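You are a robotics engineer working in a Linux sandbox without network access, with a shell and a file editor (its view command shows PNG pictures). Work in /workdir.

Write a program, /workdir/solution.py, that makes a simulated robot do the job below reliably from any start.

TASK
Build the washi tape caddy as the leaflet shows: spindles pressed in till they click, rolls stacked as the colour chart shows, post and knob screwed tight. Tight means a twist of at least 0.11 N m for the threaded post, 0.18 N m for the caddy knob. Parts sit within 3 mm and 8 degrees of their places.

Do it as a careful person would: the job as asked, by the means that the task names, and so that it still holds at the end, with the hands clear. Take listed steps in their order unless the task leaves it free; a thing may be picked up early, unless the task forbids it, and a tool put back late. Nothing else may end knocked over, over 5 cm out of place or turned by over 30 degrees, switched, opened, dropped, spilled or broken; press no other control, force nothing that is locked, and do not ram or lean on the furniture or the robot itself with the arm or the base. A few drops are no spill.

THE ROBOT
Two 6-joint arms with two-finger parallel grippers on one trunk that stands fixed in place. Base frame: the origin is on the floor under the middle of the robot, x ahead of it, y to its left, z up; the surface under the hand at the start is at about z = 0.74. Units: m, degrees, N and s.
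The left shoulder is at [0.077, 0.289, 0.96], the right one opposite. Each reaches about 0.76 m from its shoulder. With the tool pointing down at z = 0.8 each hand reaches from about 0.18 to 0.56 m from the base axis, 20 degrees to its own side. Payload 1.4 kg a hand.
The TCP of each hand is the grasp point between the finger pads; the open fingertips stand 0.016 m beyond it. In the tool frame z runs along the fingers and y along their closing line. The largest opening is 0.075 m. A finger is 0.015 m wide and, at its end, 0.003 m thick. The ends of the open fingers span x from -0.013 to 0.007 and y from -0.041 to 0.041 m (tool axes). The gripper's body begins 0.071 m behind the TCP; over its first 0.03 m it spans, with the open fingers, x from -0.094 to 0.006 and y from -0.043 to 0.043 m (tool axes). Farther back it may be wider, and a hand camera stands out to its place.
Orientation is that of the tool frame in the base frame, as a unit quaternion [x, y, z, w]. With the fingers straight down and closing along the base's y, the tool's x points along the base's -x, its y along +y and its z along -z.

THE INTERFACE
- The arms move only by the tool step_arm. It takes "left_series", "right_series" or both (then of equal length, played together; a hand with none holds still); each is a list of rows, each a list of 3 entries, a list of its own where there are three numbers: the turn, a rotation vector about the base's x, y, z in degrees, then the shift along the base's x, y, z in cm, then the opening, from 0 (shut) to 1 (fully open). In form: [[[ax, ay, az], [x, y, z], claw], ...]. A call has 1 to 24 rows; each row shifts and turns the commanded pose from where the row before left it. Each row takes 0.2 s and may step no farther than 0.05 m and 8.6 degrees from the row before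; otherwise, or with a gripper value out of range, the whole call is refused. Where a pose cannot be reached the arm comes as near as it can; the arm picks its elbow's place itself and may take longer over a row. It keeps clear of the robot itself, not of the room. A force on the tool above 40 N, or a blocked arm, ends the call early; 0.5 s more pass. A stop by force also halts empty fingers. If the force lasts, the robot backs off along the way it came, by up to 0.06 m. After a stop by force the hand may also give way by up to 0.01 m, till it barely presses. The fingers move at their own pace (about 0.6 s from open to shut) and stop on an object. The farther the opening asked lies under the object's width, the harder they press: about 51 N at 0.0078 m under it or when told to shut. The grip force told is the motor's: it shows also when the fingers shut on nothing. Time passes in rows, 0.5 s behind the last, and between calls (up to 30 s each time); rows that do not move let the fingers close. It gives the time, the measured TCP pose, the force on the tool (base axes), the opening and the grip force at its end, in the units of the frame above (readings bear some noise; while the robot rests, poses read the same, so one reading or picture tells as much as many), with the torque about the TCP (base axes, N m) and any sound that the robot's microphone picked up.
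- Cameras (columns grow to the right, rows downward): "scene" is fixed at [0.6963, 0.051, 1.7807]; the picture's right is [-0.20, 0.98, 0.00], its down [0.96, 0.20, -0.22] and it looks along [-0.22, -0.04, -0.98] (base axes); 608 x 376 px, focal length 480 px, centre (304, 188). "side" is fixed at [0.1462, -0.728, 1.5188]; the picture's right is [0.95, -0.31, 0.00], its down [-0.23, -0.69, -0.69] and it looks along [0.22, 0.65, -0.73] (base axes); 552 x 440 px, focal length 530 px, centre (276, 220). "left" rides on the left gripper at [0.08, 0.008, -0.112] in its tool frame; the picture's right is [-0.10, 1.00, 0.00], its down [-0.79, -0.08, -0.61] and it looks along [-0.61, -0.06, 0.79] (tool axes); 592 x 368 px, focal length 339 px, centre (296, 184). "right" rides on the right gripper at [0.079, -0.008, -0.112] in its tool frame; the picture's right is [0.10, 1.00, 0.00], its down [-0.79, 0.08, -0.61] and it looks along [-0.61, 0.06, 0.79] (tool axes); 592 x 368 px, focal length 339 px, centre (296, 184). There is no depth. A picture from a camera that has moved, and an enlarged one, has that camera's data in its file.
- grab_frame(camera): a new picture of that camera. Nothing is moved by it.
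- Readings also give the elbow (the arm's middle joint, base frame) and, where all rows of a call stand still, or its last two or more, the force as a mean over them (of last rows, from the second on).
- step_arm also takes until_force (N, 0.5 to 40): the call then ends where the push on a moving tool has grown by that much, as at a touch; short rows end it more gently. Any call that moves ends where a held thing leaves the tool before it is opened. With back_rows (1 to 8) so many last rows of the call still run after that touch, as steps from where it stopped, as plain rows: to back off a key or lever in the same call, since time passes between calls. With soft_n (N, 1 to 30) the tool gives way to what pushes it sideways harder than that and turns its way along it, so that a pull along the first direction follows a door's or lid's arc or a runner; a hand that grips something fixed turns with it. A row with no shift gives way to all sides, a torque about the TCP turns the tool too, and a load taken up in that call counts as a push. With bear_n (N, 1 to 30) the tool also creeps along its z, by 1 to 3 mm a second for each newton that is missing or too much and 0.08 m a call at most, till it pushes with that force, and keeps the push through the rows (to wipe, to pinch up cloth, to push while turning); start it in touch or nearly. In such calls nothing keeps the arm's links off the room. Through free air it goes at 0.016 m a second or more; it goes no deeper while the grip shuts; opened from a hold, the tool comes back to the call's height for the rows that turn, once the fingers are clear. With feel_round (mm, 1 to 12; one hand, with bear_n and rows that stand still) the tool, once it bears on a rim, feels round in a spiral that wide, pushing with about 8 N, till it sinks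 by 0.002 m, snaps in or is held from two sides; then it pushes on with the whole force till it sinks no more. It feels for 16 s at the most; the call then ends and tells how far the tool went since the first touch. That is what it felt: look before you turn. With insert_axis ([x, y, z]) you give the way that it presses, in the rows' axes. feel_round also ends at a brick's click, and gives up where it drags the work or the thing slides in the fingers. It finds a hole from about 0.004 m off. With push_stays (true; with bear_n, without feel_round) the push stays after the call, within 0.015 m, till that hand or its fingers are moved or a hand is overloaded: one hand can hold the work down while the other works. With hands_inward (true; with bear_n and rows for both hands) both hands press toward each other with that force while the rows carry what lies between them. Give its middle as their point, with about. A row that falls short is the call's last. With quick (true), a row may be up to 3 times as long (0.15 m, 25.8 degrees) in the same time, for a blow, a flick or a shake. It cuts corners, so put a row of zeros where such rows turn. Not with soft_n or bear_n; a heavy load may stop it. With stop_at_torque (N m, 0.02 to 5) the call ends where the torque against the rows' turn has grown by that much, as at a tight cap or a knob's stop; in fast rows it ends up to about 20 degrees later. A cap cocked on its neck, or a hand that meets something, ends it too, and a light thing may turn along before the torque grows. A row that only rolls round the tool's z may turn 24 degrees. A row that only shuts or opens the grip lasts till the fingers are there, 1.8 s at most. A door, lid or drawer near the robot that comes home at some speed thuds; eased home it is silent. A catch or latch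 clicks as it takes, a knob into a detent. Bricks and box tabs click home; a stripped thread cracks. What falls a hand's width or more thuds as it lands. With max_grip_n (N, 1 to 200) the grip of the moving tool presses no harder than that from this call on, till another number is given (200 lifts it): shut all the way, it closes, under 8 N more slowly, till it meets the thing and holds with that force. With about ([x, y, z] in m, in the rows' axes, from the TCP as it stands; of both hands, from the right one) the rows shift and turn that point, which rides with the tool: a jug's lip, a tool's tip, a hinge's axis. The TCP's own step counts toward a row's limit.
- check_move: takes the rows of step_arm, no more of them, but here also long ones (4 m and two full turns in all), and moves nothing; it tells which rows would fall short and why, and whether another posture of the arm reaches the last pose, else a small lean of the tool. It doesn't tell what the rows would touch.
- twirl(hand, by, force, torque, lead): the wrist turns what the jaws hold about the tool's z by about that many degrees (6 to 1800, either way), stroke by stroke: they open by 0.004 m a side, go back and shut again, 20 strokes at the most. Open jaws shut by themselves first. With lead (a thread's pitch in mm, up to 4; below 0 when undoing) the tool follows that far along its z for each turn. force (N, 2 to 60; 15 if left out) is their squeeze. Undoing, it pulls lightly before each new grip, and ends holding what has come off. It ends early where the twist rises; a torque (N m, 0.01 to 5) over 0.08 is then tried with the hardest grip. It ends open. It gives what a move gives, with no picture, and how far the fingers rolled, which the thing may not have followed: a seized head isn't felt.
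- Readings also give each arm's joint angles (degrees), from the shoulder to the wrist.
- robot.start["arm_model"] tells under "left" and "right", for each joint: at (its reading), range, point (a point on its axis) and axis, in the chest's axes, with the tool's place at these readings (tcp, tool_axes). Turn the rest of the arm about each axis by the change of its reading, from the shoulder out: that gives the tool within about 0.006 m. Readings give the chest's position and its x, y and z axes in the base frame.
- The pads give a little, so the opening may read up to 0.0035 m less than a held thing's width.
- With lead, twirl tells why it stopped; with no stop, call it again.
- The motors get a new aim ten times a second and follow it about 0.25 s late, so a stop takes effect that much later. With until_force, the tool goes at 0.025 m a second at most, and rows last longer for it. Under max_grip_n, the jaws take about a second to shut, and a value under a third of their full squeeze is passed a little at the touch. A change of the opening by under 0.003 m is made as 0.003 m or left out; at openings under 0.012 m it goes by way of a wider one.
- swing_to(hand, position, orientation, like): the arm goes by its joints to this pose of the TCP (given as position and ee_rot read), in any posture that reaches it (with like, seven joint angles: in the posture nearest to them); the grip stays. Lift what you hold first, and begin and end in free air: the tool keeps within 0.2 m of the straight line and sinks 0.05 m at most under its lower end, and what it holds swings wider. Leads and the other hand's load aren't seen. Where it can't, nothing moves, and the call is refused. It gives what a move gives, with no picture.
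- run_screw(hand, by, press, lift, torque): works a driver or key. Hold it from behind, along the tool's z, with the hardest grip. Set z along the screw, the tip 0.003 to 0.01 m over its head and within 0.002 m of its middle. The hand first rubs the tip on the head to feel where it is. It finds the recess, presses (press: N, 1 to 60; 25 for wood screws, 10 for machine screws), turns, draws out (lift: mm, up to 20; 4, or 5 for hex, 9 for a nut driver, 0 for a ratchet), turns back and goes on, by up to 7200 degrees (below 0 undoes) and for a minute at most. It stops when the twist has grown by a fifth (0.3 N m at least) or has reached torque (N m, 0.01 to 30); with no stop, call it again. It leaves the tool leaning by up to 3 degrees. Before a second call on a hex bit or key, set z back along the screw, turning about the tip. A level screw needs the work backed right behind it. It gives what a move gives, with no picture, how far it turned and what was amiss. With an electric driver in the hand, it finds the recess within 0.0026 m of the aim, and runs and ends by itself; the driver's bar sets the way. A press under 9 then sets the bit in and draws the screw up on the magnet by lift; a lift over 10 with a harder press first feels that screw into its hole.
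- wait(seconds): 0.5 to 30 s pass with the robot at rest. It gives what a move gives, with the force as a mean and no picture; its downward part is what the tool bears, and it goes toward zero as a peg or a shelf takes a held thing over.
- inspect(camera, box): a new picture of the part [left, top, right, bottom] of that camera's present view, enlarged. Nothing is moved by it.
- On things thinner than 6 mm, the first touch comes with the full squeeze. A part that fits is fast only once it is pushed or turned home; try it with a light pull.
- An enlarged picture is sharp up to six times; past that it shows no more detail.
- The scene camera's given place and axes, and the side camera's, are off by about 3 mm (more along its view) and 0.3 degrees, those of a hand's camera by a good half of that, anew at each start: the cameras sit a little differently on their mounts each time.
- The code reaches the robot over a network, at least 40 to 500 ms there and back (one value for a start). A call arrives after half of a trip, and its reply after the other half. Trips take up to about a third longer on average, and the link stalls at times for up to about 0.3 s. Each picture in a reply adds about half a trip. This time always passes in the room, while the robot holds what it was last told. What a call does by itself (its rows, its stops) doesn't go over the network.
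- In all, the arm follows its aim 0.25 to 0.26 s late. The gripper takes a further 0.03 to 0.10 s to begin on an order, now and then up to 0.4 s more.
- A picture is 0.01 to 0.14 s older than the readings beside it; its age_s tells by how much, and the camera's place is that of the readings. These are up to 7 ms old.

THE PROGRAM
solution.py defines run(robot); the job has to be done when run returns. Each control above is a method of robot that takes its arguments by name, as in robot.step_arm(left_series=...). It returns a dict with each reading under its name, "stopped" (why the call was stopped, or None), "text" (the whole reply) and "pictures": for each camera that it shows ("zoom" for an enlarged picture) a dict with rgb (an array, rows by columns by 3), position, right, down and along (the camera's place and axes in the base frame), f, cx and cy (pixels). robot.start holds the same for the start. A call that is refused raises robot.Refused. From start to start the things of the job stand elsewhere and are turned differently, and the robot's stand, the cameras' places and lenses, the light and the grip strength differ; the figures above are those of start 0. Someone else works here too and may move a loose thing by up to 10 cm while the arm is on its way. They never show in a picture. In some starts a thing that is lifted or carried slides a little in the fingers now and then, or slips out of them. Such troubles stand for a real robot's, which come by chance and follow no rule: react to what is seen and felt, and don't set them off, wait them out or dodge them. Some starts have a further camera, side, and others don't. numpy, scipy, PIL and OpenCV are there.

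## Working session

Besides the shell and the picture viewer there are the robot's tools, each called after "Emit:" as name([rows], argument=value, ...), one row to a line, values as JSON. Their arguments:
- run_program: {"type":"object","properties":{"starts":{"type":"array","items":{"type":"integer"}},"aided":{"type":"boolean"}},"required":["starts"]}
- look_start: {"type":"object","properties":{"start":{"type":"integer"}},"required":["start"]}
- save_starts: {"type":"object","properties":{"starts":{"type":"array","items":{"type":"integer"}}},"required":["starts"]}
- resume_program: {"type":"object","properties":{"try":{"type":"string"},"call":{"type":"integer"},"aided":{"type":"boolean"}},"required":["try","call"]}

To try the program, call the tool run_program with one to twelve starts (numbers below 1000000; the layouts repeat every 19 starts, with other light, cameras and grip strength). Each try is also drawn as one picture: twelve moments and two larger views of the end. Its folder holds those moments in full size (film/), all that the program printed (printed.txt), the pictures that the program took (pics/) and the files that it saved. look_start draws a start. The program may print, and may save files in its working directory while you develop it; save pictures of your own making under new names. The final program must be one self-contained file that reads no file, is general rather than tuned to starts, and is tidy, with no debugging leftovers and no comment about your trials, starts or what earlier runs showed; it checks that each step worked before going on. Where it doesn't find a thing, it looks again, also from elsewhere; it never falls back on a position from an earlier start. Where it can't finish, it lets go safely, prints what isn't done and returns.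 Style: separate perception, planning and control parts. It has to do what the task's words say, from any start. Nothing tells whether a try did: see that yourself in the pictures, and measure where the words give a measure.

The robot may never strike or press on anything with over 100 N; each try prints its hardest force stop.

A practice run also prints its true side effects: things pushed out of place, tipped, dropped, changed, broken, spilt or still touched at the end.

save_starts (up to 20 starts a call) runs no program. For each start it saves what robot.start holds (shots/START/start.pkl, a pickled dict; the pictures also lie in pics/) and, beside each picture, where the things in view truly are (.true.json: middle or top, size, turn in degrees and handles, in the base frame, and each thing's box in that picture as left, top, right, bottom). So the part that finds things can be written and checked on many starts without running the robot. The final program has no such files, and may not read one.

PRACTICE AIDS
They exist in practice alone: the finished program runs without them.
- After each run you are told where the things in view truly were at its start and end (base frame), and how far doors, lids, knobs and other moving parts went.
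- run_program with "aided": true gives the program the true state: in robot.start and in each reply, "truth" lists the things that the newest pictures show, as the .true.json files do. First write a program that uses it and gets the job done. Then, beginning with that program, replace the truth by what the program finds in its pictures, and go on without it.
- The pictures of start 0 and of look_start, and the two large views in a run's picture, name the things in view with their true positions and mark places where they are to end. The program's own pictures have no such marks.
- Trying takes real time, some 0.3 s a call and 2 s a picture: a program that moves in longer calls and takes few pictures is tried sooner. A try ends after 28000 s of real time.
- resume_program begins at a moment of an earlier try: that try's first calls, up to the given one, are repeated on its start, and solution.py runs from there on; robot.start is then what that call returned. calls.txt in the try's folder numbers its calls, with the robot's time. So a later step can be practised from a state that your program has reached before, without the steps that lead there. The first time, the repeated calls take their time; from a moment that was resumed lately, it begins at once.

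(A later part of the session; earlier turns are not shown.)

```bash
cd /workdir && ls && wc -l src/* && cat build.sh && cat x_3.py && cat x_8.py
```

```text
build.sh
calib1.py
calib2.py
calib3.py
calib4.py
dev.py
devlib.py
e2.py
e3.py
e4.py
lib0.py
meas.py
measure2.py
mock.py
mont.py
pics
replay.py
runs
shots
solution.py
src
start0
t_cal.py
t_cal2.py
t_cal3.py
t_fing.py
t_plan.py
t_show.py
t_spot.py
t_spot2.py
t_within.py
tmp
x_1.py
x_2.py
x_3.py
x_4.py
x_5.py
x_6.py
x_7.py
x_8.py
x_collect.py
x_dev.py
x_lib.py
    25 src/10_head.py
   468 src/20_geometry.py
    89 src/25_linkage.py
   296 src/30_fit.py
   110 src/35_spot.py
   283 src/40_survey.py
   110 src/45_calibrate.py
   468 src/50_plan.py
   220 src/60_arm.py
   516 src/70_work.py
   146 src/80_job.py
    14 src/90_run.py
  2745 total
#!/bin/bash
# ./build.sh            final program (log lines stripped)
# ./build.sh x_3.py     program with the development harness
cd /workdir
if [ $# -gt 0 ]; then cat src/[0-9]*.py x_dev.py "$@" > solution.py
else cat src/[0-9]*.py | grep -Ev '^\s*(note|ckpt)\(' > solution.py; fi
class Finished(BaseException): pass
_recover = Job.recover
def recover(J, step):
    if LOG.getvalue().count('MISHAP') > 11: raise Finished
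    import sys; _recover(J, step)
Job.recover = recover
_note = note
def note(*words):
    if words[0] == 'MISHAP' and not isinstance(words[1], Mishap): words += ('EXCEPTION', traceback.format_exc()[-700:])
    _note(*words)
def experiment(robot):
    try: _run(robot)
    except Finished: print('aborted')
    finally: print('t', robot.log[-1][2].get('time'), 'exceptions', LOG.getvalue().count('EXCEPTION'))
class Finished(BaseException): pass
_recover = Job.recover
def recover(J, step):
    if LOG.getvalue().count('MISHAP') > 22: raise Finished
    import sys; _recover(J, step)
Job.recover = recover
_note = note
def note(*words):
    if words[0] == 'MISHAP' and not isinstance(words[1], Mishap): words += ('EXCEPTION', traceback.format_exc()[-700:])
    _note(*words)
def experiment(robot):
    try: _run(robot)
    except Finished: print('aborted')
    finally: print('t', robot.log[-1][2].get('time'), 'exceptions', LOG.getvalue().count('EXCEPTION'))
# drops put in on purpose: the claw opens for some rows while a part is lifted or carried
_fetch, _play, _present = Handling.fetch, Arm.play, Handling.present
DROP = {'plan': None, 'armed': None}
def fetch(H, step):
    if DROP['plan'] is None:
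        rng = np.random.default_rng(int(abs(H.bench.link.robot.start['left_position'][1]) * 1e4)); DROP['rng'] = rng
        names = ['post', rng.choice(['back', 'left', 'right']) + ' spindle', *[c + ' roll' for c in rng.choice(['black', 'grey', 'red', 'yellow', 'blue', 'green'], 2, replace=False)], 'plate', 'knob']
        DROP['plan'] = {n: ('lift' if rng.random() < 0.55 else 'travel') for n in names if rng.random() < 0.8}
        print('drops', DROP['plan'])
    DROP['armed'] = DROP['plan'].pop(step.name, None); DROP['seen'] = 0
    try: return _fetch(H, step)
    except BaseException:
        if DROP['armed']: DROP['plan'][step.name] = DROP['armed']
        raise
def play(arm, **options):
    if DROP['armed'] and arm.held and len(arm.rows) > 2:
        DROP['seen'] += 1
        if DROP['seen'] == {'lift': 1, 'travel': 2}[DROP['armed']]:
            k = max(1, int(len(arm.rows) * (DROP['rng'].uniform(0.5, 0.9) if DROP['armed'] == 'lift' else DROP['rng'].uniform(0.15, 0.5))))
            claw = min(1.0, (arm.opening + 0.012) / 0.075)
            arm.rows = arm.rows[:k] + [[r[0], r[1], claw] for r in arm.rows[k:k + 2]] + [[[0, 0, 0], [0, 0, 0], c] for c in (claw, claw, 0, 0, 0, 0, 0)]
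            note('DROP', arm.held.name, DROP['armed'], k); DROP['armed'] = None
            _play(arm); arm.wanted = arm.aim = arm.joints
            return 'the held thing left the tool'
    return _play(arm, **options)
Handling.fetch, Arm.play = fetch, play
```

```bash
cd /workdir && cat src/10_head* src/20_geometry*
```

```text
"""Builds the washi tape caddy: post, spindles, rolls, plate and knob.

The file has four parts. GEOMETRY holds the shapes of the parts and of the gripper.
PERCEPTION finds those shapes in pictures. PLANNING chooses grasps and ways.
CONTROL moves the arms, and checks each step of the leaflet before it goes on.
Poses are 4 x 4 matrices, lengths are in metres unless they are marked MM.
"""
import contextlib
import functools
import itertools

import cv2
import numpy as np
from scipy.optimize import least_squares, linear_sum_assignment
from scipy.spatial import ConvexHull
from scipy.spatial.transform import Rotation

cv2.setNumThreads(1)

MM = 0.001
DEG = np.pi / 180
X, Y, Z = np.eye(3)
HANDS = ("left", "right")


# ======================================================================================
# GEOMETRY
# ======================================================================================

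def unit(v):
    return v / np.maximum(np.linalg.norm(v, axis=-1, keepdims=True), 1e-12)


def length(v):
    return float(np.linalg.norm(v))


def turn(vector):
    """The rotation matrix of a rotation vector."""
    return cv2.Rodrigues(np.asarray(vector, float))[0]


def turn_vector(matrix):
    return Rotation.from_matrix(matrix).as_rotvec()


def turn_onto(a, b):
    """The smallest rotation that takes the direction a to the direction b."""
    axis = np.cross(a, b)
    if length(axis) < 1e-9:
        axis = np.cross(a, X if abs(a[0]) < 0.9 else Y)
    return turn(unit(axis) * angle_between(a, b))


def angle_between(a, b):
    return float(np.arctan2(length(np.cross(a, b)), a @ b))


def bearing(v):
    return float(np.arctan2(v[1], v[0]))


def heading(angle):
    return np.array([np.cos(angle), np.sin(angle), 0.0])


def wrap(angle, period=2 * np.pi):
    return (angle + period / 2) % period - period / 2


def frame(position=(0, 0, 0), rotation=None):
    pose = np.eye(4)
    pose[:3, 3] = position
    if rotation is not None:
        pose[:3, :3] = rotation
    return pose


def inverse(pose):
    return np.linalg.inv(pose)


def apply(pose, points):
    return np.asarray(points) @ pose[:3, :3].T + pose[:3, 3]


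def shifted(poses, shift):
    poses = poses.copy()
    poses[..., :3, 3] += shift
    return poses


def twist(step, pivot):
    """The motion that turns by step[:3] about the pivot and then shifts by step[3:]."""
    rotation = turn(step[:3])
    return frame(pivot - rotation @ pivot + step[3:], rotation)


def difference(goal, pose):
    """The step that takes a pose to the goal, about the pose's own origin."""
    return np.r_[turn_vector(goal[:3, :3] @ pose[:3, :3].T), goal[:3, 3] - pose[:3, 3]]


def stepped(pose, step):
    return twist(step, pose[:3, 3]) @ pose


def around(angles):
    return np.stack([np.cos(angles), np.sin(angles), np.zeros_like(angles)], -1)


def edge_rows(points, tangents, outward, polarity=0):
    """Edge points as rows: place, direction, outer side, and +1 if that side is the brighter."""
    rows = np.empty((len(points), 10))
    rows[:, 0:3], rows[:, 3:6], rows[:, 6:9], rows[:, 9] = points, tangents, outward, polarity
    return rows


def circle_rows(centre, radius, spacing, polarity=0, start=0.0, sweep=2 * np.pi):
    count = max(int(radius * sweep / spacing), int(16 * sweep / (2 * np.pi)))
    radial = around(start + (np.arange(count) + 0.5) * sweep / count)
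    return edge_rows(centre + radius * radial, np.cross(Z, radial), radial, polarity)


def line_rows(start, end, outward, spacing, polarity=0):
    count = max(int(length(end - start) / spacing), 1)
    share = (np.arange(count)[:, None] + 0.5) / count
    return edge_rows(start + share * (end - start), unit(end - start), outward, polarity)


class Shape:
    """A rigid part: the edges that a camera sees of it, and upright cylinders that fill it."""

    cylinders = np.zeros((0, 5))  # x, y, radius, bottom, top

    @property
    def middle(self):
        return Z * (self.cylinders[:, 3].min() + self.cylinders[:, 4].max()) / 2

    @property
    def extent(self):
        """The radius of a ball round the middle that holds the whole part."""
        x, y, radius, bottom, top = self.cylinders.T
        height = np.maximum(abs(bottom - self.middle[2]), abs(top - self.middle[2]))
        return float(np.hypot(np.hypot(x, y) + radius, height).max())

    @functools.cache
    def skin(self, spacing):
        """Points on the part's outside."""
        rings = []
        for x, y, radius, bottom, top in self.cylinders:
            count = 4 * int(np.ceil(np.pi * radius / spacing / 2))
            ring = radius * around(np.arange(count) * 2 * np.pi / count)
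            rings += [ring + [x, y, z] for z in np.linspace(bottom, top, 2 + int((top - bottom) / spacing))]
        return np.concatenate(rings)

    def hides(self, points, eye):
        """Which points lie behind this part for an eye; all in the part's frame."""
        x, y, radius, bottom, top = self.cylinders.T[:, :, None]
        slack = 0.4 * MM
        ray = eye - points
        px, py = points[:, 0] - x, points[:, 1] - y
        a = ray[:, 0] ** 2 + ray[:, 1] ** 2 + 1e-12
        b = px * ray[:, 0] + py * ray[:, 1]
        square = b * b - a * (px * px + py * py - (radius - slack) ** 2)
        root = np.sqrt(np.maximum(square, 0))
        rise = np.where(abs(ray[:, 2]) < 1e-9, 1e-9, ray[:, 2])
        low, high = (bottom + slack - points[:, 2]) / rise, (top - slack - points[:, 2]) / rise
        enter = np.maximum(np.maximum((-b - root) / a, np.minimum(low, high)), 0)
        leave = np.minimum(np.minimum((-b + root) / a, np.maximum(low, high)), 1)
        return ((square > 0) & (enter < leave)).any(0)

    def gap(self, points):
        """The distance of points from the part, below zero inside it."""
        x, y, radius, bottom, top = self.cylinders.T[:, :, None]
        out = np.hypot(points[:, 0] - x, points[:, 1] - y) - radius
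        over = np.maximum(bottom - points[:, 2], points[:, 2] - top)
        inside = np.minimum(np.maximum(out, over), 0)
        return (np.hypot(np.maximum(out, 0), np.maximum(over, 0)) + inside).min(0)


class Turned(Shape):
    """A part that is round about its z.

    The profile lists (radius, height, mark) in MM, from the bottom outwards and upwards.
    A corner marked "smooth" or "hollow" shows only against the background or not at all;
    a number marks a sharp one, and tells which side is brighter (0: either).
    """

    def __init__(self, name, profile, spacing, holes=()):
        self.name, self.spacing = name, spacing * MM
        self.corners = np.array([corner[:2] for corner in profile]) * MM
        self.marks = [corner[2] for corner in profile]
        slope = unit(np.diff(self.corners, axis=0))
        self.normals = np.c_[slope[:, 1], -slope[:, 0]]
        self.holes = [circle_rows(centre, radius, 1.2 * MM, 1) for centre, radius in holes]
        self.rings = [circle_rows(Z * height, radius, self.spacing * min(1, radius / (8 * MM)))
                      if radius > 0 else None for radius, height in self.corners]
        cylinders = []
        for (r0, z0), (r1, z1) in zip(self.corners, self.corners[1:]):
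            if z1 > z0:
                cuts = np.linspace(0, 1, 2 + int(abs(r1 - r0) / (2.5 * MM)))
                radii, heights = r0 + cuts * (r1 - r0), z0 + cuts * (z1 - z0)
                for radius, low, high in zip(np.minimum(radii[1:], radii[:-1]), heights, heights[1:]):
                    if cylinders and cylinders[-1][2] == radius:
                        cylinders[-1][4] = high
                    else:
                        cylinders.append([0, 0, radius, low, high])
        self.cylinders = np.array(cylinders)

    def edges(self, eye):
        rows = list(self.holes) if self.holes and eye[2] > 0 else []
        for k, (ring, mark) in enumerate(zip(self.rings, self.marks)):
            if ring is None or mark == "hollow":
                continue
            ring, sight = ring.copy(), eye - ring[:, :3]
            sides = [ring[:, 6:9] * normal[0] + Z * normal[1] for normal in self.normals[k - 1:k + 1]]
            below, above = ((side * sight).sum(1) > 0 for side in sides)
            if mark in (0, "smooth"):
                ring[:, 6:9] = sides[0] + sides[1]
            else:
                ring[:, 9] = mark
            rows.append(ring[below != above if mark == "smooth" else below | above])
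        distance, towards = np.hypot(eye[0], eye[1]), bearing(eye)
        for (r0, z0), (r1, z1) in zip(self.corners, self.corners[1:]):
            if z1 - z0 > 1.4 * MM:
                cosine = (r0 + (r1 - r0) / (z1 - z0) * (eye[2] - z0)) / max(distance, 1e-9)
                if abs(cosine) < 1:
                    for side in (-1, 1):
                        radial = heading(towards + side * np.arccos(cosine))
                        rows.append(line_rows(radial * r0 + Z * z0, radial * r1 + Z * z1, radial,
                                              min(self.spacing, 1.5 * MM)))
        return np.concatenate(rows)


class Star(Shape):
    """The three-armed plate; its origin is the middle of its lower face."""

    name, spacing = "plate", 2.5 * MM
    half_width, thickness = 16 * MM, 8 * MM

    def __init__(self):
        rim, self.holes, cylinders = [], [circle_rows(np.zeros(3), 3.85 * MM, 1.0 * MM, 1)], []
        for k in range(3):
            along, across = heading(k * 120 * DEG), heading((k * 120 + 90) * DEG)
            tip = along * SOCKET_RADIUS
            rim.append(circle_rows(tip, self.half_width, 2.5 * MM, 0, (k * 120 - 90) * DEG, np.pi))
            for side in (across, -across):
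                offset = side * self.half_width
                rim.append(line_rows(along * 11 * MM + offset, tip + offset, side, 2.5 * MM))
            self.holes.append(circle_rows(tip, 4.75 * MM, 1.2 * MM, 1))
            cylinders += [[*(tip * share)[:2], self.half_width, 0, self.thickness]
                          for share in (0.2, 0.46, 0.73, 1)]
        self.rim, self.holes = np.concatenate(rim), np.concatenate(self.holes)
        self.cylinders = np.array(cylinders)

    def edges(self, eye):
        near, far = (self.thickness, 0.0) if eye[2] > self.thickness / 2 else (0.0, self.thickness)
        face = np.concatenate([self.rim, self.holes])
        foot = self.rim[((eye - self.rim[:, :3]) * self.rim[:, 6:9]).sum(1) > 0]
        face[:, 2], foot[:, 2] = near, far
        return np.concatenate([face, foot])


class Slab(Shape):
    """A flat box, its size in MM; its origin is the middle of its upper face."""

    def __init__(self, name, size, spacing, marks=()):
        self.name, self.size, self.spacing, self.marks = name, np.array(size) * MM, spacing * MM, list(marks)
        half = self.size * [0.5, 0.5, 0]
        self.rim = np.concatenate([line_rows(half * (out - along), half * (out + along), out, spacing * MM)
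                                   for out, along in ((X, Y), (-X, Y), (Y, X), (-Y, X))])

    @property
    def middle(self):
        return -Z * self.size[2] / 2

    @property
    def extent(self):
        return length(self.size) / 2

    def skin(self, spacing):
        return np.concatenate([self.rim[:, :3], self.rim[:, :3] - Z * self.size[2]])

    def edges(self, eye):
        near = ((eye - self.rim[:, :3]) * self.rim[:, 6:9]).sum(1) > 0
        foot = self.rim[near & (self.size[2] > 0)]
        foot[:, 2] = -self.size[2]
        return np.concatenate([self.rim, foot, *self.marks])

    def hides(self, points, eye):
        ray = np.where(abs(eye - points) < 1e-9, 1e-9, eye - points)
        sides = [(self.middle + sign * (self.size / 2 - 0.4 * MM) - points) / ray for sign in (-1, 1)]
        enter, leave = np.minimum(*sides).max(1), np.maximum(*sides).min(1)
        return (np.maximum(enter, 0) < np.minimum(leave, 1)) & (self.size[2] > 0)

    def gap(self, points):
        out = abs(points - self.middle) - self.size / 2
        return np.linalg.norm(np.maximum(out, 0), axis=-1) + np.minimum(out.max(-1), 0)


class Cluster(Shape):
    """A rough stand-in for something bulky, made of balls (x, y, z, radius)."""

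    name = "arm"

    def __init__(self, balls):
        self.centres, self.radii = balls[:, None, :3], balls[:, 3:]

    @property
    def middle(self):
        return self.centres.mean(0)[0]

    @property
    def extent(self):
        return float((np.linalg.norm(self.centres - self.middle, axis=2) + self.radii).max())

    def hides(self, points, eye):
        sight = points - eye
        share = np.clip(((self.centres - eye) * sight).sum(2) / (sight ** 2).sum(1), 0, 1)
        return (np.linalg.norm(eye + share[..., None] * sight - self.centres, axis=2) < self.radii).any(0)

    def gap(self, points):
        return (np.linalg.norm(points - self.centres, axis=2) - self.radii).min(0)


TABLE_HEIGHT = 0.74
SOCKET_RADIUS = 45 * MM
SOCKETS = {"back": 0.0, "left": 120 * DEG, "right": -120 * DEG}
BASE_HEIGHT, MAT_HEIGHT = 17.5 * MM, 9 * MM
STUD_HEIGHT, POST_HEIGHT, PEG_LENGTH, ROLL_HEIGHT = 9.5 * MM, 66 * MM, 10 * MM, 15 * MM

BASE = Turned("base", [(0, -17.5, 0), (72, -17.5, 0), (72, -2, "smooth"), (70, 0, "smooth"),
                       (3, 0, "hollow"), (3, 8, "hollow"), (2, 9.5, "hollow"), (0, 9.5, 0)], 4,
              holes=[(heading(angle) * SOCKET_RADIUS, 6.1 * MM) for angle in SOCKETS.values()])
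POST = Turned("post", [(0, 0, 0), (10, 0, 0), (10, 11, 0), (10, 66, 0), (2.9, 66, "hollow"),
                       (2.9, 80.5, "hollow"), (2, 82, "smooth"), (0, 82, 0)], 1.5)
SPINDLE = Turned("spindle", [(0, -10, 0), (4.9, -10, "smooth"), (5.9, -9, "smooth"), (5.9, 0, "hollow"),
                             (11.5, 0, 0), (11.5, 63, "smooth"), (9.5, 66, "smooth"), (4, 66, "hollow"),
                             (4, 72, "smooth"), (2.8, 74, "smooth"), (0, 74, 0)], 1.5)
ROLL = Turned("roll", [(0, 0, 0), (20, 0, 0), (20, 15, 0), (13.25, 15, 1), (0, 15, 0)], 2)
KNOB = Turned("knob", [(0, 0, 0), (9, 0, 0), (9, 11, 0), (16, 17.5, "smooth"), (16, 29, "smooth"),
                       (14.5, 32, "smooth"), (8, 35, "smooth"), (0, 35.5, 0)], 1.5)
PLATE = Star()
POST_PIN = Turned("post's pin", [(0, 0, 0), (3, 0, 0), (3, 9, 0), (0, 9, 0)], 2)
PLATE_RISER = Turned("plate's riser", [(0, -8, 0), (15, -8, 0), (15, 0, 0), (0, 0, 0)], 2)
MAT = Slab("mat", (320, 720, 9), 10)
RACK_HOLES = np.outer([-65, 0, 65], Y) * MM
RACK = Slab("rack", (36, 180, 12), 4, [circle_rows(hole, 6.5 * MM, 2 * MM, 1) for hole in RACK_HOLES])
CHART_COLUMNS = {"back": 0.0, "left": 62 * MM, "right": -62 * MM}
CHART_ROWS = np.array([-28.2, -11.6, 5.0, 21.6]) * MM
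CHART = Slab("chart", (100, 190, 0), 4,
             [line_rows(Y * (y + side * 29 * MM) - X * 35 * MM, Y * (y + side * 29 * MM) + X * 12 * MM,
                        Y * side, 4 * MM, 1) for y in CHART_COLUMNS.values() for side in (-1, 1)]
             + [line_rows(np.array([-37.6, y, 0]) * MM, np.array([-37.6, y + 68, 0]) * MM, X, 4 * MM, 1)
                for y in (-90, 22)])
LEAFLET = Slab("leaflet", (330, 480, 6), 10)
BENCH = Slab("robot's bench", (240, 870, 54), 10)


class Part:
    """One thing on the table: a shape at a pose."""

    def __init__(self, shape, pose, colour=None):
        self.shape, self.pose, self.colour = shape, pose, colour

    @property
    def name(self):
        return f"{self.colour} {self.shape.name}" if self.colour else self.shape.name

    @property
    def middle(self):
        return apply(self.pose, self.shape.middle)

    @property
    def axis(self):
        return self.pose[:3, 2]

    @property
    def lying(self):
        return abs(self.axis[2]) < 0.5

    @property
    def lookalikes(self):
        """The other ways in which the part may lie and look much the same: end for end."""
        return [self.at(self.pose @ frame(Z * POST_HEIGHT, turn(X * np.pi)))] * (self.shape in (SPINDLE, POST))

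    @property
    def face(self):
        """Points where the part shows its own colour."""
        if self.shape is ROLL:
            ring = 17.3 * MM * around(np.arange(24) * 15 * DEG)
            return apply(self.pose, ring + Z * (ROLL_HEIGHT if self.axis[2] > 0 else 0))
        return apply(self.pose, self.shape.skin(6 * MM) * 0.7 + self.shape.middle * 0.3)

    def at(self, pose):
        return Part(self.shape, pose, self.colour)

    def hides(self, points, eye):
        sight = unit(points - eye)
        near = np.linalg.norm(np.cross(self.middle - eye, sight), axis=1) < self.shape.extent
        hidden = np.zeros(len(points), bool)
        if near.any():
            local = inverse(self.pose)
            hidden[near] = self.shape.hides(apply(local, points[near]), apply(local, eye))
        return hidden

    def gap(self, points):
        return self.shape.gap(apply(inverse(self.pose), points))


def bounds(parts, margin):
    """The corners of a box round some parts."""
    skin = np.concatenate([apply(part.pose, part.shape.skin(12 * MM)) for part in parts])
    return np.array(list(itertools.product(*zip(skin.min(0) - margin, skin.max(0) + margin))))


ROBOT_BENCH = Part(BENCH, frame([0.05, 0, 0.87]))


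class Gripper:
    """The gripper at a pose and an opening, as far as it blocks a view or may touch things."""

    # Cuts through a finger in MM: tool z, rear x, front x, thickness.
    CUTS = np.array([(16, -7, 5.5, 2.7), (0, -20, 6, 5.3), (-12, -31, 6, 7.5), (-37, -60, 6, 18),
                     (-55, -94, 6, 25.5), (-71, -94, 6, 25.5)]) * MM
    FULL_OPENING = 75 * MM
    BULK = np.array([(x, y, -82, 13) for x in np.linspace(-84, -4, 5) for y in (-33, -11, 11, 33)]
                    + [(-44, 0, -115, 42), (-44, 0, -170, 52)]
                    + [(15, 0, -115, 12), (35, 0, -115, 12), (55, 0, -115, 12), (83, -6, -116, 22), (83, 6, -116, 22)]) * MM

    def __init__(self, pose, opening):
        self.pose, self.opening = pose, opening

    @staticmethod
    def hull(cuts):
        corners = [(x, y, z) for z, rear, front, thickness in cuts
                   for x in (rear, front) for y in (0, thickness)]
        return np.unique(ConvexHull(corners).equations.round(9), axis=0)

    @classmethod
    @functools.lru_cache(64)
    def balls(cls, opening):
        """Balls (x, y, z, radius) in the tool's frame that outline the whole hand."""
        balls = []
        for z in np.array([16, 10, 2, -6, -15, -26, -38, -55]) * MM:
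            rear, front, thickness = (np.interp(-z, -cls.CUTS[:, 0], cls.CUTS[:, k]) for k in (1, 2, 3))
            for x in np.linspace(rear, front, 3 if z > -20 * MM else 5):
                for side, depth in itertools.product((-1, 1), (0, thickness)):
                    balls.append((x, side * (opening / 2 + depth), z, max(-z, 0) / 40))
        return np.r_[balls, cls.BULK]

    def hides(self, points, eye):
        local = inverse(self.pose)
        points, eye = apply(local, points), apply(local, eye)
        if length(eye - Linkage.CAMERA[:3]) < 0.04:
            share = (-0.058 - eye[2]) / np.maximum(points[:, 2] - eye[2], 1e-9)
            hidden = eye[0] + share * (points[:, 0] - eye[0]) < 0.008
        else:
            hidden = Cluster(self.BULK + [0, 0, 0, 8 * MM]).hides(points, eye)
        for side, planes in itertools.product((-1, 1), FINGER_HULLS):
            start, end = (p * [1, side, 1] - Y * self.opening / 2 for p in (eye, points))
            margin = np.where(planes[:, 1] < -0.99, 0.6 * MM, 1.5 * MM)
            height = planes[:, :3] @ start + planes[:, 3] - margin
            slope = (end - start) @ planes[:, :3].T
            cross = -height / np.where(abs(slope) < 1e-12, 1e-12, slope)
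            enter = np.where(slope < 0, cross, 0).max(1)
            hidden |= enter < np.minimum(np.where(slope >= 0, cross, 1).min(1), 1)
        return hidden


FINGER_HULLS = [Gripper.hull(Gripper.CUTS[:3]), Gripper.hull(Gripper.CUTS[2:])]


class Fingers(Shape):
    """The outline of the open fingers, as the hand's own camera sees it."""

    name = "fingers"
    middle, extent = np.zeros(3), 0.0

    def __init__(self, opening):
        self.rows = []
        for side in (-1, 1):
            inner, tip, bend, root = (np.array([x * MM, side * (opening / 2 + y * MM), z * MM]) for x, y, z in
                                      ((5.5, 0, 15.8), (5.5, 2.7, 15.8), (5.7, 7.4, -11.1), (5.9, 25.3, -54.1)))
            for start, end, outward, spacing in ((inner, tip, Z, 0.2), (tip, bend, Y * side, 1.5), (bend, root, Y * side, 2.5)):
                self.rows.append(line_rows(start + 0.12 * (end - start), end - 0.12 * (end - start),
                                           outward, spacing * MM, 1))

    def edges(self, eye):
        return np.concatenate(self.rows)
```

```bash
cd /workdir && cat src/30_fit* src/35_spot*
```

```text
# ======================================================================================
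# PERCEPTION
# ======================================================================================

class View:
    """A picture with its camera's pose. The camera's axes are right, down and along."""

    HUE_STRESS = 2.5

    def __init__(self, picture, pose=None):
        self.rgb = np.asarray(picture["rgb"])
        self.focal = picture["f"]
        self.centre = np.array([picture["cx"], picture["cy"]])
        self.size = np.array(self.rgb.shape[1::-1])
        self.pose = self.told_pose(picture) if pose is None else pose

    @staticmethod
    def told_pose(picture):
        u, _, v = np.linalg.svd(np.column_stack([picture[k] for k in ("right", "down", "along")]))
        return frame(picture["position"], u @ v)

    @property
    def eye(self):
        return self.pose[:3, 3]

    def local(self, points):
        return (np.asarray(points) - self.eye) @ self.pose[:3, :3]

    def project(self, points):
        local = self.local(points)
        return self.centre + self.focal * local[..., :2] / np.maximum(local[..., 2:], 1e-3)

    def shows(self, points, border=3):
        pixels = self.project(points)
        inside = ((pixels > border) & (pixels < self.size - border)).all(-1)
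        return inside & (self.local(points)[..., 2] > 0.02)

    def slop(self, place):
        """By how much this view may differ from another camera's about a place: most of all in distance."""
        sight = np.r_[0, 0, 0, place - self.eye]
        return spread(0.15, 0.15) + 0.015 ** 2 * np.outer(sight, sight)

    def onto_level(self, points, height):
        """Where the lines of sight through the points meet a level plane."""
        sight = points - self.eye
        return self.eye + sight * (height - self.eye[2]) / np.minimum(sight[..., 2:], -1e-6)

    def tones(self, pixels, blur):
        """The picture at these pixels in logarithms, so that an edge counts the same in light and shade.

        Hue is stressed over brightness: pale wood differs from the mat mostly in hue.
        """
        flat = pixels.reshape(-1, 2)
        low = np.clip(flat.min(0) - 3 * blur - 2, 0, self.size - 2).astype(int)
        high = np.clip(flat.max(0) + 3 * blur + 2, low + 2, self.size).astype(int)
        cut = self.rgb[low[1]:high[1], low[0]:high[0]].astype(np.float32)
        logs = np.log(sample(cv2.GaussianBlur(cut, (0, 0), blur), pixels - low) + 25)
        return cv2.transform(logs, self.HUE_STRESS * np.eye(3) + (1 - self.HUE_STRESS) / 3)

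    def colours(self, points):
        return sample(self.rgb, self.project(points)[None])[0].astype(float)


def sample(image, pixels):
    pixels = (pixels - 0.5).astype(np.float32)
    return cv2.remap(image, pixels[..., 0], pixels[..., 1], cv2.INTER_LINEAR,
                     borderMode=cv2.BORDER_REPLICATE)


def visible_edges(parts, eye, blockers=()):
    """The edge rows of the parts in the world, without those that something hides."""
    found = []
    for part in parts:
        rows = part.shape.edges(apply(inverse(part.pose), eye))
        rows[:, :9] = (rows[:, :9].reshape(-1, 3) @ part.pose[:3, :3].T).reshape(-1, 9)
        rows[:, :3] += part.pose[:3, 3]
        found.append(rows)
    rows = np.concatenate(found)
    for blocker in (*parts, *blockers):
        rows = rows[~blocker.hides(rows[:, :3], eye)]
    return rows


def exposure(part, eye, blockers):
    """The share of a part's edges that the blockers leave in sight."""
    return len(visible_edges([part], eye, blockers)) / len(visible_edges([part], eye))


def picture_normals(view, rows):
    """Each edge point's pixel, and the direction across the edge to its outer side."""
    pixels = view.project(rows[:, :3])
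    along = unit(view.project(rows[:, :3] + 1e-4 * rows[:, 3:6]) - pixels)
    normals = np.c_[along[:, 1], -along[:, 0]]
    outward = view.project(rows[:, :3] + 1e-4 * rows[:, 6:9]) - pixels
    return pixels, normals * np.where((normals * outward).sum(1) < 0, -1, 1)[:, None]


class EdgeSearch:
    """Looks across each expected edge of one view for the edges that are really there."""

    STEPS = 12
    CLEAR_CONTRAST = 0.12

    def __init__(self, view, rows, reach):
        self.view, self.points = view, rows[:, :3]
        pixels, self.normals = picture_normals(view, rows)
        self.scale = view.focal / view.local(self.points)[:, 2]
        self.span = max(reach * float(np.median(self.scale)), 2.5)
        step = self.span / self.STEPS
        blur = max(0.7 * step, 0.8)
        gap = max(int(round(blur / step)), 1)
        offsets = np.arange(-self.STEPS - gap - 1, self.STEPS + gap + 2) * step
        lines = pixels[:, None] + offsets[None, :, None] * self.normals[:, None]
        sideways = 1.5 * blur * np.c_[-self.normals[:, 1], self.normals[:, 0]][:, None]
        before, centre, after = np.split(view.tones(np.concatenate([lines - sideways, lines, lines + sideways]), blur), 3)
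        profile = (before + centre + after) / 3
        change = (profile[:, 2 * gap:] - profile[:, :-2 * gap]) * blur / (gap * step)
        strength = np.linalg.norm(change, axis=2)
        strength *= np.where(change.sum(2) * rows[:, 9:] < 0, 0.3, 1)
        askew = np.linalg.norm(after - before, axis=2)[:, gap + 1:-gap - 1] / 1.5
        low, mid, high = strength[:, :-2], strength[:, 1:-1], strength[:, 2:]
        peak = (mid > low) & (mid >= high)
        fraction = np.where(peak, (high - low) / np.maximum(2 * (2 * mid - low - high), 1e-9), 0)
        self.offsets = offsets[gap + 1:-gap - 1] + fraction * step
        clear = mid ** 2 / (mid ** 2 + self.CLEAR_CONTRAST ** 2 + 2 * askew ** 2)
        self.merits = peak * clear * np.sqrt(mid / (mid.max(1, keepdims=True) + 1e-9))
        self.pixels = pixels

    def match(self, motion, softness):
        """For the points after a motion: how far each is from its best edge, and that edge's merit."""
        points = apply(motion, self.points)
        moved = ((self.view.project(points) - self.pixels) * self.normals).sum(1)
        misses = self.offsets - moved[:, None]
        width = max(softness * self.span, 0.7)
        merits = self.merits / (1 + (misses / width) ** 2) ** 2
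        best = np.arange(len(points)), merits.argmax(1)
        return points, misses[best] / self.scale, merits[best]

    def slopes(self, points, pivot):
        """How each point moves across its edge, per turn about the pivot and per shift."""
        local = self.view.local(points)
        inward = -(self.normals * local[:, :2]).sum(1) / local[:, 2]
        across = np.c_[self.normals, inward] @ self.view.pose[:3, :3].T
        return np.c_[np.cross(points - pivot, across), across]


class Fit:
    """The motion that lays some parts onto their edges in the views, and how well it does."""

    def __init__(self, motion, pivot, covariance, supports):
        """supports: for each view, how well each of its edge points meets an edge."""
        self.motion, self.pivot, self.covariance = motion, pivot, covariance
        self.seen = sum(map(len, supports))
        self.support = sum(map(np.sum, supports)) / max(self.seen, 1)
        self.disputed = any(len(points) > 60 and points.mean() < 0.25 for points in supports)

    @property
    def merit(self):
        """For choosing between fits: how far the support is from being chance."""
        return (self.support - EdgeMap.CHANCE) * np.sqrt(self.seen)


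def best_of(*fits):
    return max(fits, key=lambda fit: fit.merit)


def likelier(near, wide, parts):
    """The fit of some parts near where they should be, unless the one from a wide search is much better."""
    marks = bounds(parts, 0.0)
    apart = np.linalg.norm(apply(wide.motion, marks) - apply(near.motion, marks), axis=1).max()
    wide.seen = min(wide.seen, near.seen)
    return wide if wide.merit > near.merit * np.interp(apart, (3 * MM, 9 * MM), (1, 1.35)) else near


def spread(turns, shifts, axes=None):
    """A covariance of turns (degrees) and shifts (MM), about and along the columns of axes."""
    sigma = np.r_[np.broadcast_to(turns, 3) * DEG, np.broadcast_to(shifts, 3) * MM]
    axes = np.kron(np.eye(2), np.eye(3) if axes is None else axes)
    return axes @ np.diag(sigma ** 2) @ axes.T


def fit_edges(parts, views, pivot, doubt, reach, blockers=(), start=None):
    """Moves the parts together till their edges lie on those of the pictures.

    doubt is the covariance of that motion beforehand, reach how far off an edge may be.
    Where the views come from different cameras, each may see the parts a little aside.
    """
    weight, step = np.linalg.inv(doubt), np.zeros(6) if start is None else np.array(start, float)
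    eyes = [view.eye.tobytes() for view in views]
    slops, asides = [view.slop(pivot) * (len(set(eyes)) > 1) for view in views], np.zeros((len(views), 6))
    reaches = [reach]
    while reaches[-1] > 0.9 * MM:
        reaches.append(reaches[-1] / 2)
    for reach in reaches:
        searches, sights = {}, {}
        for k, (view, eye) in enumerate(zip(views, eyes)):
            motion = twist(step + asides[k], pivot)
            if eye not in sights:
                sights[eye] = visible_edges([part.at(motion @ part.pose) for part in parts], view.eye, blockers)
            rows = sights[eye][view.shows(sights[eye][:, :3])]
            if len(rows) > 4:
                searches[k] = EdgeSearch(view, rows, reach), inverse(motion)
        if not searches:
            return Fit(twist(step, pivot), pivot, doubt, [])
        seen = sum(len(search.points) for search, _ in searches.values())
        for softness in (0.6, 0.45, 0.3, 0.3):
            normals, pulls, supports = np.zeros((len(views), 6, 6)), np.zeros((len(views), 6)), []
            for k, (search, origin) in searches.items():
                points, misses, merits = search.match(twist(step + asides[k], pivot) @ origin, softness)
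                slopes = search.slopes(points, pivot + step[3:])
                noise = (0.08 * MM) ** 2 + (0.35 / search.scale) ** 2 + (0.12 * reach) ** 2
                weighted = slopes.T * merits / noise * min(1, 60 / seen)
                trust = np.linalg.inv(np.eye(6) + weighted @ slopes @ slops[k])
                normals[k], pulls[k] = trust @ weighted @ slopes, trust @ weighted @ (misses + slopes @ asides[k])
                supports.append(np.minimum(2 * merits, 1))
            covariance = np.linalg.inv(weight + normals.sum(0))
            change = covariance @ (pulls.sum(0) - weight @ step)
            step, asides = step + change, np.einsum("kij,kj->ki", slops, pulls - normals @ change)
    return Fit(twist(step, pivot), pivot + step[3:], covariance, supports)


def edge_field(tones, faint):
    """Each pixel's edge as a complex number: near 1 in size if clear, its angle twice the normal's."""
    slope = cv2.Sobel(tones, cv2.CV_32F, 0, 1) / 8 + 1j * cv2.Sobel(tones, cv2.CV_32F, 1, 0) / 8
    return ((slope ** 2).sum(2) / ((abs(slope) ** 2).sum(2) + faint ** 2)).astype(np.complex64)


def thinned(rows, count):
    return rows[np.linspace(0, len(rows) - 1, min(len(rows), count)).astype(int)]


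class EdgeMap:
    """The edges of one view at a coarse grain, for trying very many poses of some parts."""

    CHANCE = 0.15

    def __init__(self, view, place, grain, blockers):
        """What the blockers hide of things as far away as place is left out."""
        depth = view.local(place)[2]
        self.view, self.stride = view, max(grain * view.focal / depth, 1.0)
        spots = np.stack(np.meshgrid(*(np.arange(self.stride / 2, side, self.stride) for side in view.size)), -1)
        coarse = spots[::2, ::2]
        points = apply(view.pose, depth * np.dstack([(coarse - view.centre) / view.focal, np.ones(coarse.shape[:2])]))
        hidden = np.zeros(coarse.shape[:2], bool)
        for blocker in blockers:
            hidden |= blocker.hides(points.reshape(-1, 3), view.eye).reshape(hidden.shape)
        shown = ~np.kron(hidden, np.ones((2, 2), bool))[:len(spots), :spots.shape[1]]
        self.shown = np.pad(shown, 1)
        self.field = np.pad(edge_field(view.tones(spots, 1.1 * self.stride), 0.04) * shown, 1)

    def scores(self, parts, motions):
        """For each of some small motions of the parts, how many of their edge points meet an edge."""
        rows = thinned(visible_edges(parts, self.view.eye), 300)
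        _, normals = picture_normals(self.view, rows)
        moves = (inverse(self.view.pose) @ motions).astype(np.float32)
        local = moves[:, :3, :3] @ rows[:, :3].T.astype(np.float32) + moves[:, :3, 3:]
        pixels = self.view.focal * local[:, :2] / np.maximum(local[:, 2:], 1e-3) + self.view.centre[:, None]
        column, row = (np.clip(pixels[:, k] / self.stride + 1, 0, self.field.shape[1 - k] - 1).astype(int) for k in (0, 1))
        weights = ((normals[:, 1] - 1j * normals[:, 0]) ** 2).astype(np.complex64)
        return (self.field[row, column] @ weights).real - self.CHANCE * self.shown[row, column].sum(1)


def shifts_within(reach, step, *axes):
    """A grid of shifts along some axes, as motions."""
    counts = np.arange(-round(reach / step), round(reach / step) + 1)
    shifts = np.array(list(itertools.product(counts * step, repeat=len(axes)))) @ np.array(axes)
    motions = np.tile(np.eye(4), (len(shifts), 1, 1))
    motions[:, :3, 3] = shifts
    return motions[np.linalg.norm(shifts, axis=1) < reach + step / 2]


def turns_within(reach, step, axis, pivot):
    """Turns about one axis through a pivot, as motions."""
    counts = np.arange(-round(reach / step), round(reach / step) + 1)
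    return [twist(np.r_[axis * count * step, 0, 0, 0], pivot) for count in counts]


def seek_edges(parts, views, pivot, doubt, grain, blockers, shifts, turns=(np.eye(4),)):
    """Like fit_edges, for parts that may be off by any of the turns and then any of the shifts."""
    maps = [EdgeMap(view, pivot, grain, blockers) for view in views]
    scores = np.array([sum(edges.scores([part.at(motion @ part.pose) for part in parts], shifts) for edges in maps)
                       for motion in turns])
    marks = bounds(parts, 0.0)
    places = np.array([shifts[:, :3, :3] @ apply(motion, marks).T + shifts[:, :3, 3:] for motion in turns])
    fits, least = [], scores.max() - 0.4 * abs(scores.max())
    while len(fits) < 3 and scores.max() >= least:
        best = np.unravel_index(scores.argmax(), scores.shape)
        scores[np.linalg.norm(places - places[best], axis=2).max(-1) < 3.5 * grain] = -np.inf
        motion = shifts[best[1]] @ turns[best[0]]
        fit = fit_edges([part.at(motion @ part.pose) for part in parts], views, apply(motion, pivot), doubt,
                        2 * grain, blockers)
        fit.motion = fit.motion @ motion
        fits.append(fit)
    return best_of(*fits)


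class TopView:
    """Views from one eye laid out on the level of the mat, where a part looks alike wherever it is."""

    LEVEL = TABLE_HEIGHT + MAT_HEIGHT

    def __init__(self, views, region, cell, border):
        self.eye, self.onto_level, self.cell = views[0].eye, views[0].onto_level, cell
        self.low, self.high = np.array(region)
        self.origin = self.low - border
        axes = [np.arange(start, end, cell) for start, end in zip(self.origin, self.high + border)]
        grid = np.stack(np.meshgrid(*axes, [self.LEVEL], indexing="ij"), -1)[:, :, 0].astype(np.float32)
        self.grid, self.hues = grid, np.zeros(grid.shape[:2] + (2,), np.float32)
        self.field, self.shown = np.zeros(grid.shape[:2], np.complex64), np.zeros(grid.shape[:2], bool)
        for view in views:
            shown = view.shows(grid, 0)
            if shown.any():
                cut = tuple(slice(index.min(), index.max() + 1) for index in np.nonzero(shown))
                scale = view.focal / np.median(view.local(grid[shown])[:, 2])
                tones = view.tones(view.project(grid[cut]), max(0.5 * cell * scale, 0.6))
                tones = cv2.GaussianBlur(tones, (0, 0), 0.8)
                self.field[shown], self.shown[shown] = edge_field(tones, 0.04)[shown[cut]], True
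                self.hues[shown] = -np.diff(tones[shown[cut]]) / view.HUE_STRESS

    def blank(self, blockers):
        """Leaves out what lies behind these things."""
        coarse = self.grid[::4, ::4].reshape(-1, 3).astype(float)
        hidden = np.any([blocker.hides(coarse, self.eye) for blocker in blockers], axis=0)
        hidden = cv2.resize(hidden.reshape(self.grid[::4, ::4].shape[:2]).astype(np.uint8), None, fx=4, fy=4)
        self.shown &= hidden[:self.shown.shape[0], :self.shown.shape[1]] == 0
        self.field *= self.shown

    def paleness(self, mat):
        """How much each cell has the hue of pale wood, judged against the hue of the mat."""
        coarse = (slice(None, None, 4),) * 2
        on_mat = self.shown[coarse] & (mat.gap(self.grid[coarse].reshape(-1, 3)) < MM).reshape(self.shown[coarse].shape)
        neutral = np.median(self.hues[coarse][on_mat if on_mat.sum() > 50 else self.shown[coarse]], axis=0)
        misses = (self.hues - neutral - np.float32([0.10, 0.19])) / np.float32([0.07, 0.15])
        return 1 / (1 + (misses ** 2).sum(2) ** 2)

    def erase(self, parts):
        """Blanks the edges of known parts, so that they are not taken for others."""
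        known = np.zeros(self.field.shape, np.uint8)
        for part in parts:
            rows = visible_edges([part], self.eye)
            for stretch in np.linspace(-0.5, 0.5, 5) * part.shape.spacing:
                cells = self.cells(rows[:, :3] + stretch * rows[:, 3:6])
                known[tuple(cells[((cells >= 0) & (cells < known.shape)).all(1)].T)] = 1
        self.field[cv2.dilate(known, np.ones((3, 3), np.uint8)) > 0] = 0

    def cells(self, points):
        return np.round((self.onto_level(points, self.LEVEL)[:, :2] - self.origin) / self.cell).astype(int)

    def matches(self, parts, patch, likeness=None):
        """The likeliest places for parts that are posed over the origin, as (score, part), best first.

        likeness tells how well each cell's colour suits the parts.
        """
        found = []
        counts = np.maximum(np.round((self.high - self.low) / patch), 1).astype(int)
        size = (self.high - self.low) / counts
        reach = np.ceil(size / self.cell / 2).astype(int) + 1
        for index in np.ndindex(*counts):
            centre = np.round((self.low + size * (np.array(index) + 0.5) - self.origin) / self.cell).astype(int)
            if self.shown[tuple(slice(c - r, c + r) for c, r in zip(centre, reach))].any():
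                place = np.r_[self.origin + centre * self.cell, self.LEVEL]
                for part in parts:
                    shift = self.onto_level(place, part.middle[2]) - part.middle
                    found += self.peaks(part.at(shifted(part.pose, shift)), place, reach, likeness)
        return sorted(found, key=lambda match: -match[0])

    def swept(self, layer, points, weights, reach):
        """The weighted sum of a layer under the points, for every shift of them within reach."""
        total = np.zeros(2 * reach + 1, layer.dtype)
        for (row, column), weight in zip(self.cells(points) - reach, weights.astype(layer.dtype)):
            window = layer[row:row + total.shape[0], column:column + total.shape[1]]
            if window.shape == total.shape:
                total += weight * window
        return total.real / len(points)

    def peaks(self, part, place, reach, likeness):
        rows = thinned(visible_edges([part], self.eye), 90)
        along = unit(self.onto_level(rows[:, :3] + 1e-4 * rows[:, 3:6], self.LEVEL)
                     - self.onto_level(rows[:, :3], self.LEVEL))
        weights = -(along[:, 0] - 1j * along[:, 1]) ** 2
        spots = self.onto_level(rows[:, :3], self.LEVEL)[:, :2]
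        spots -= spots.mean(0)
        one_side = spots @ np.linalg.svd(spots, full_matrices=False)[2][1] > 0
        halves = [self.swept(self.field, rows[side, :3], weights[side], reach) for side in (one_side, ~one_side)]
        scores = (halves[0] + halves[1] + 2 * np.minimum(*halves)) / 4
        if likeness is not None:
            face = thinned(part.face, 23)
            scores *= self.swept(likeness, face, np.ones(len(face)), reach)
        tops = np.argwhere((scores == cv2.dilate(scores, np.ones((9, 9)))) & (scores > 0.1))
        found = []
        for top in sorted(tops, key=lambda top: -scores[tuple(top)])[:6]:
            middle = self.onto_level(place + np.r_[(top - reach) * self.cell, 0], part.middle[2])
            found.append((scores[tuple(top)], part.at(shifted(part.pose, middle - part.middle))))
        return found


def resting_poses(shape, tilt, turns=1, sweep=360, rise=0.0):
    """A shape's poses at a tilt (degrees), on the mat's level, with its middle over the origin."""
    poses = []
    for angle in np.arange(turns) * sweep / turns:
        rotation = turn(Z * angle * DEG) @ turn(Y * tilt * DEG)
        middle, lowest = rotation @ shape.middle, (shape.skin(3 * MM) @ rotation[2]).min()
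        poses.append(frame([-middle[0], -middle[1], TopView.LEVEL + rise - lowest], rotation))
    return poses
```

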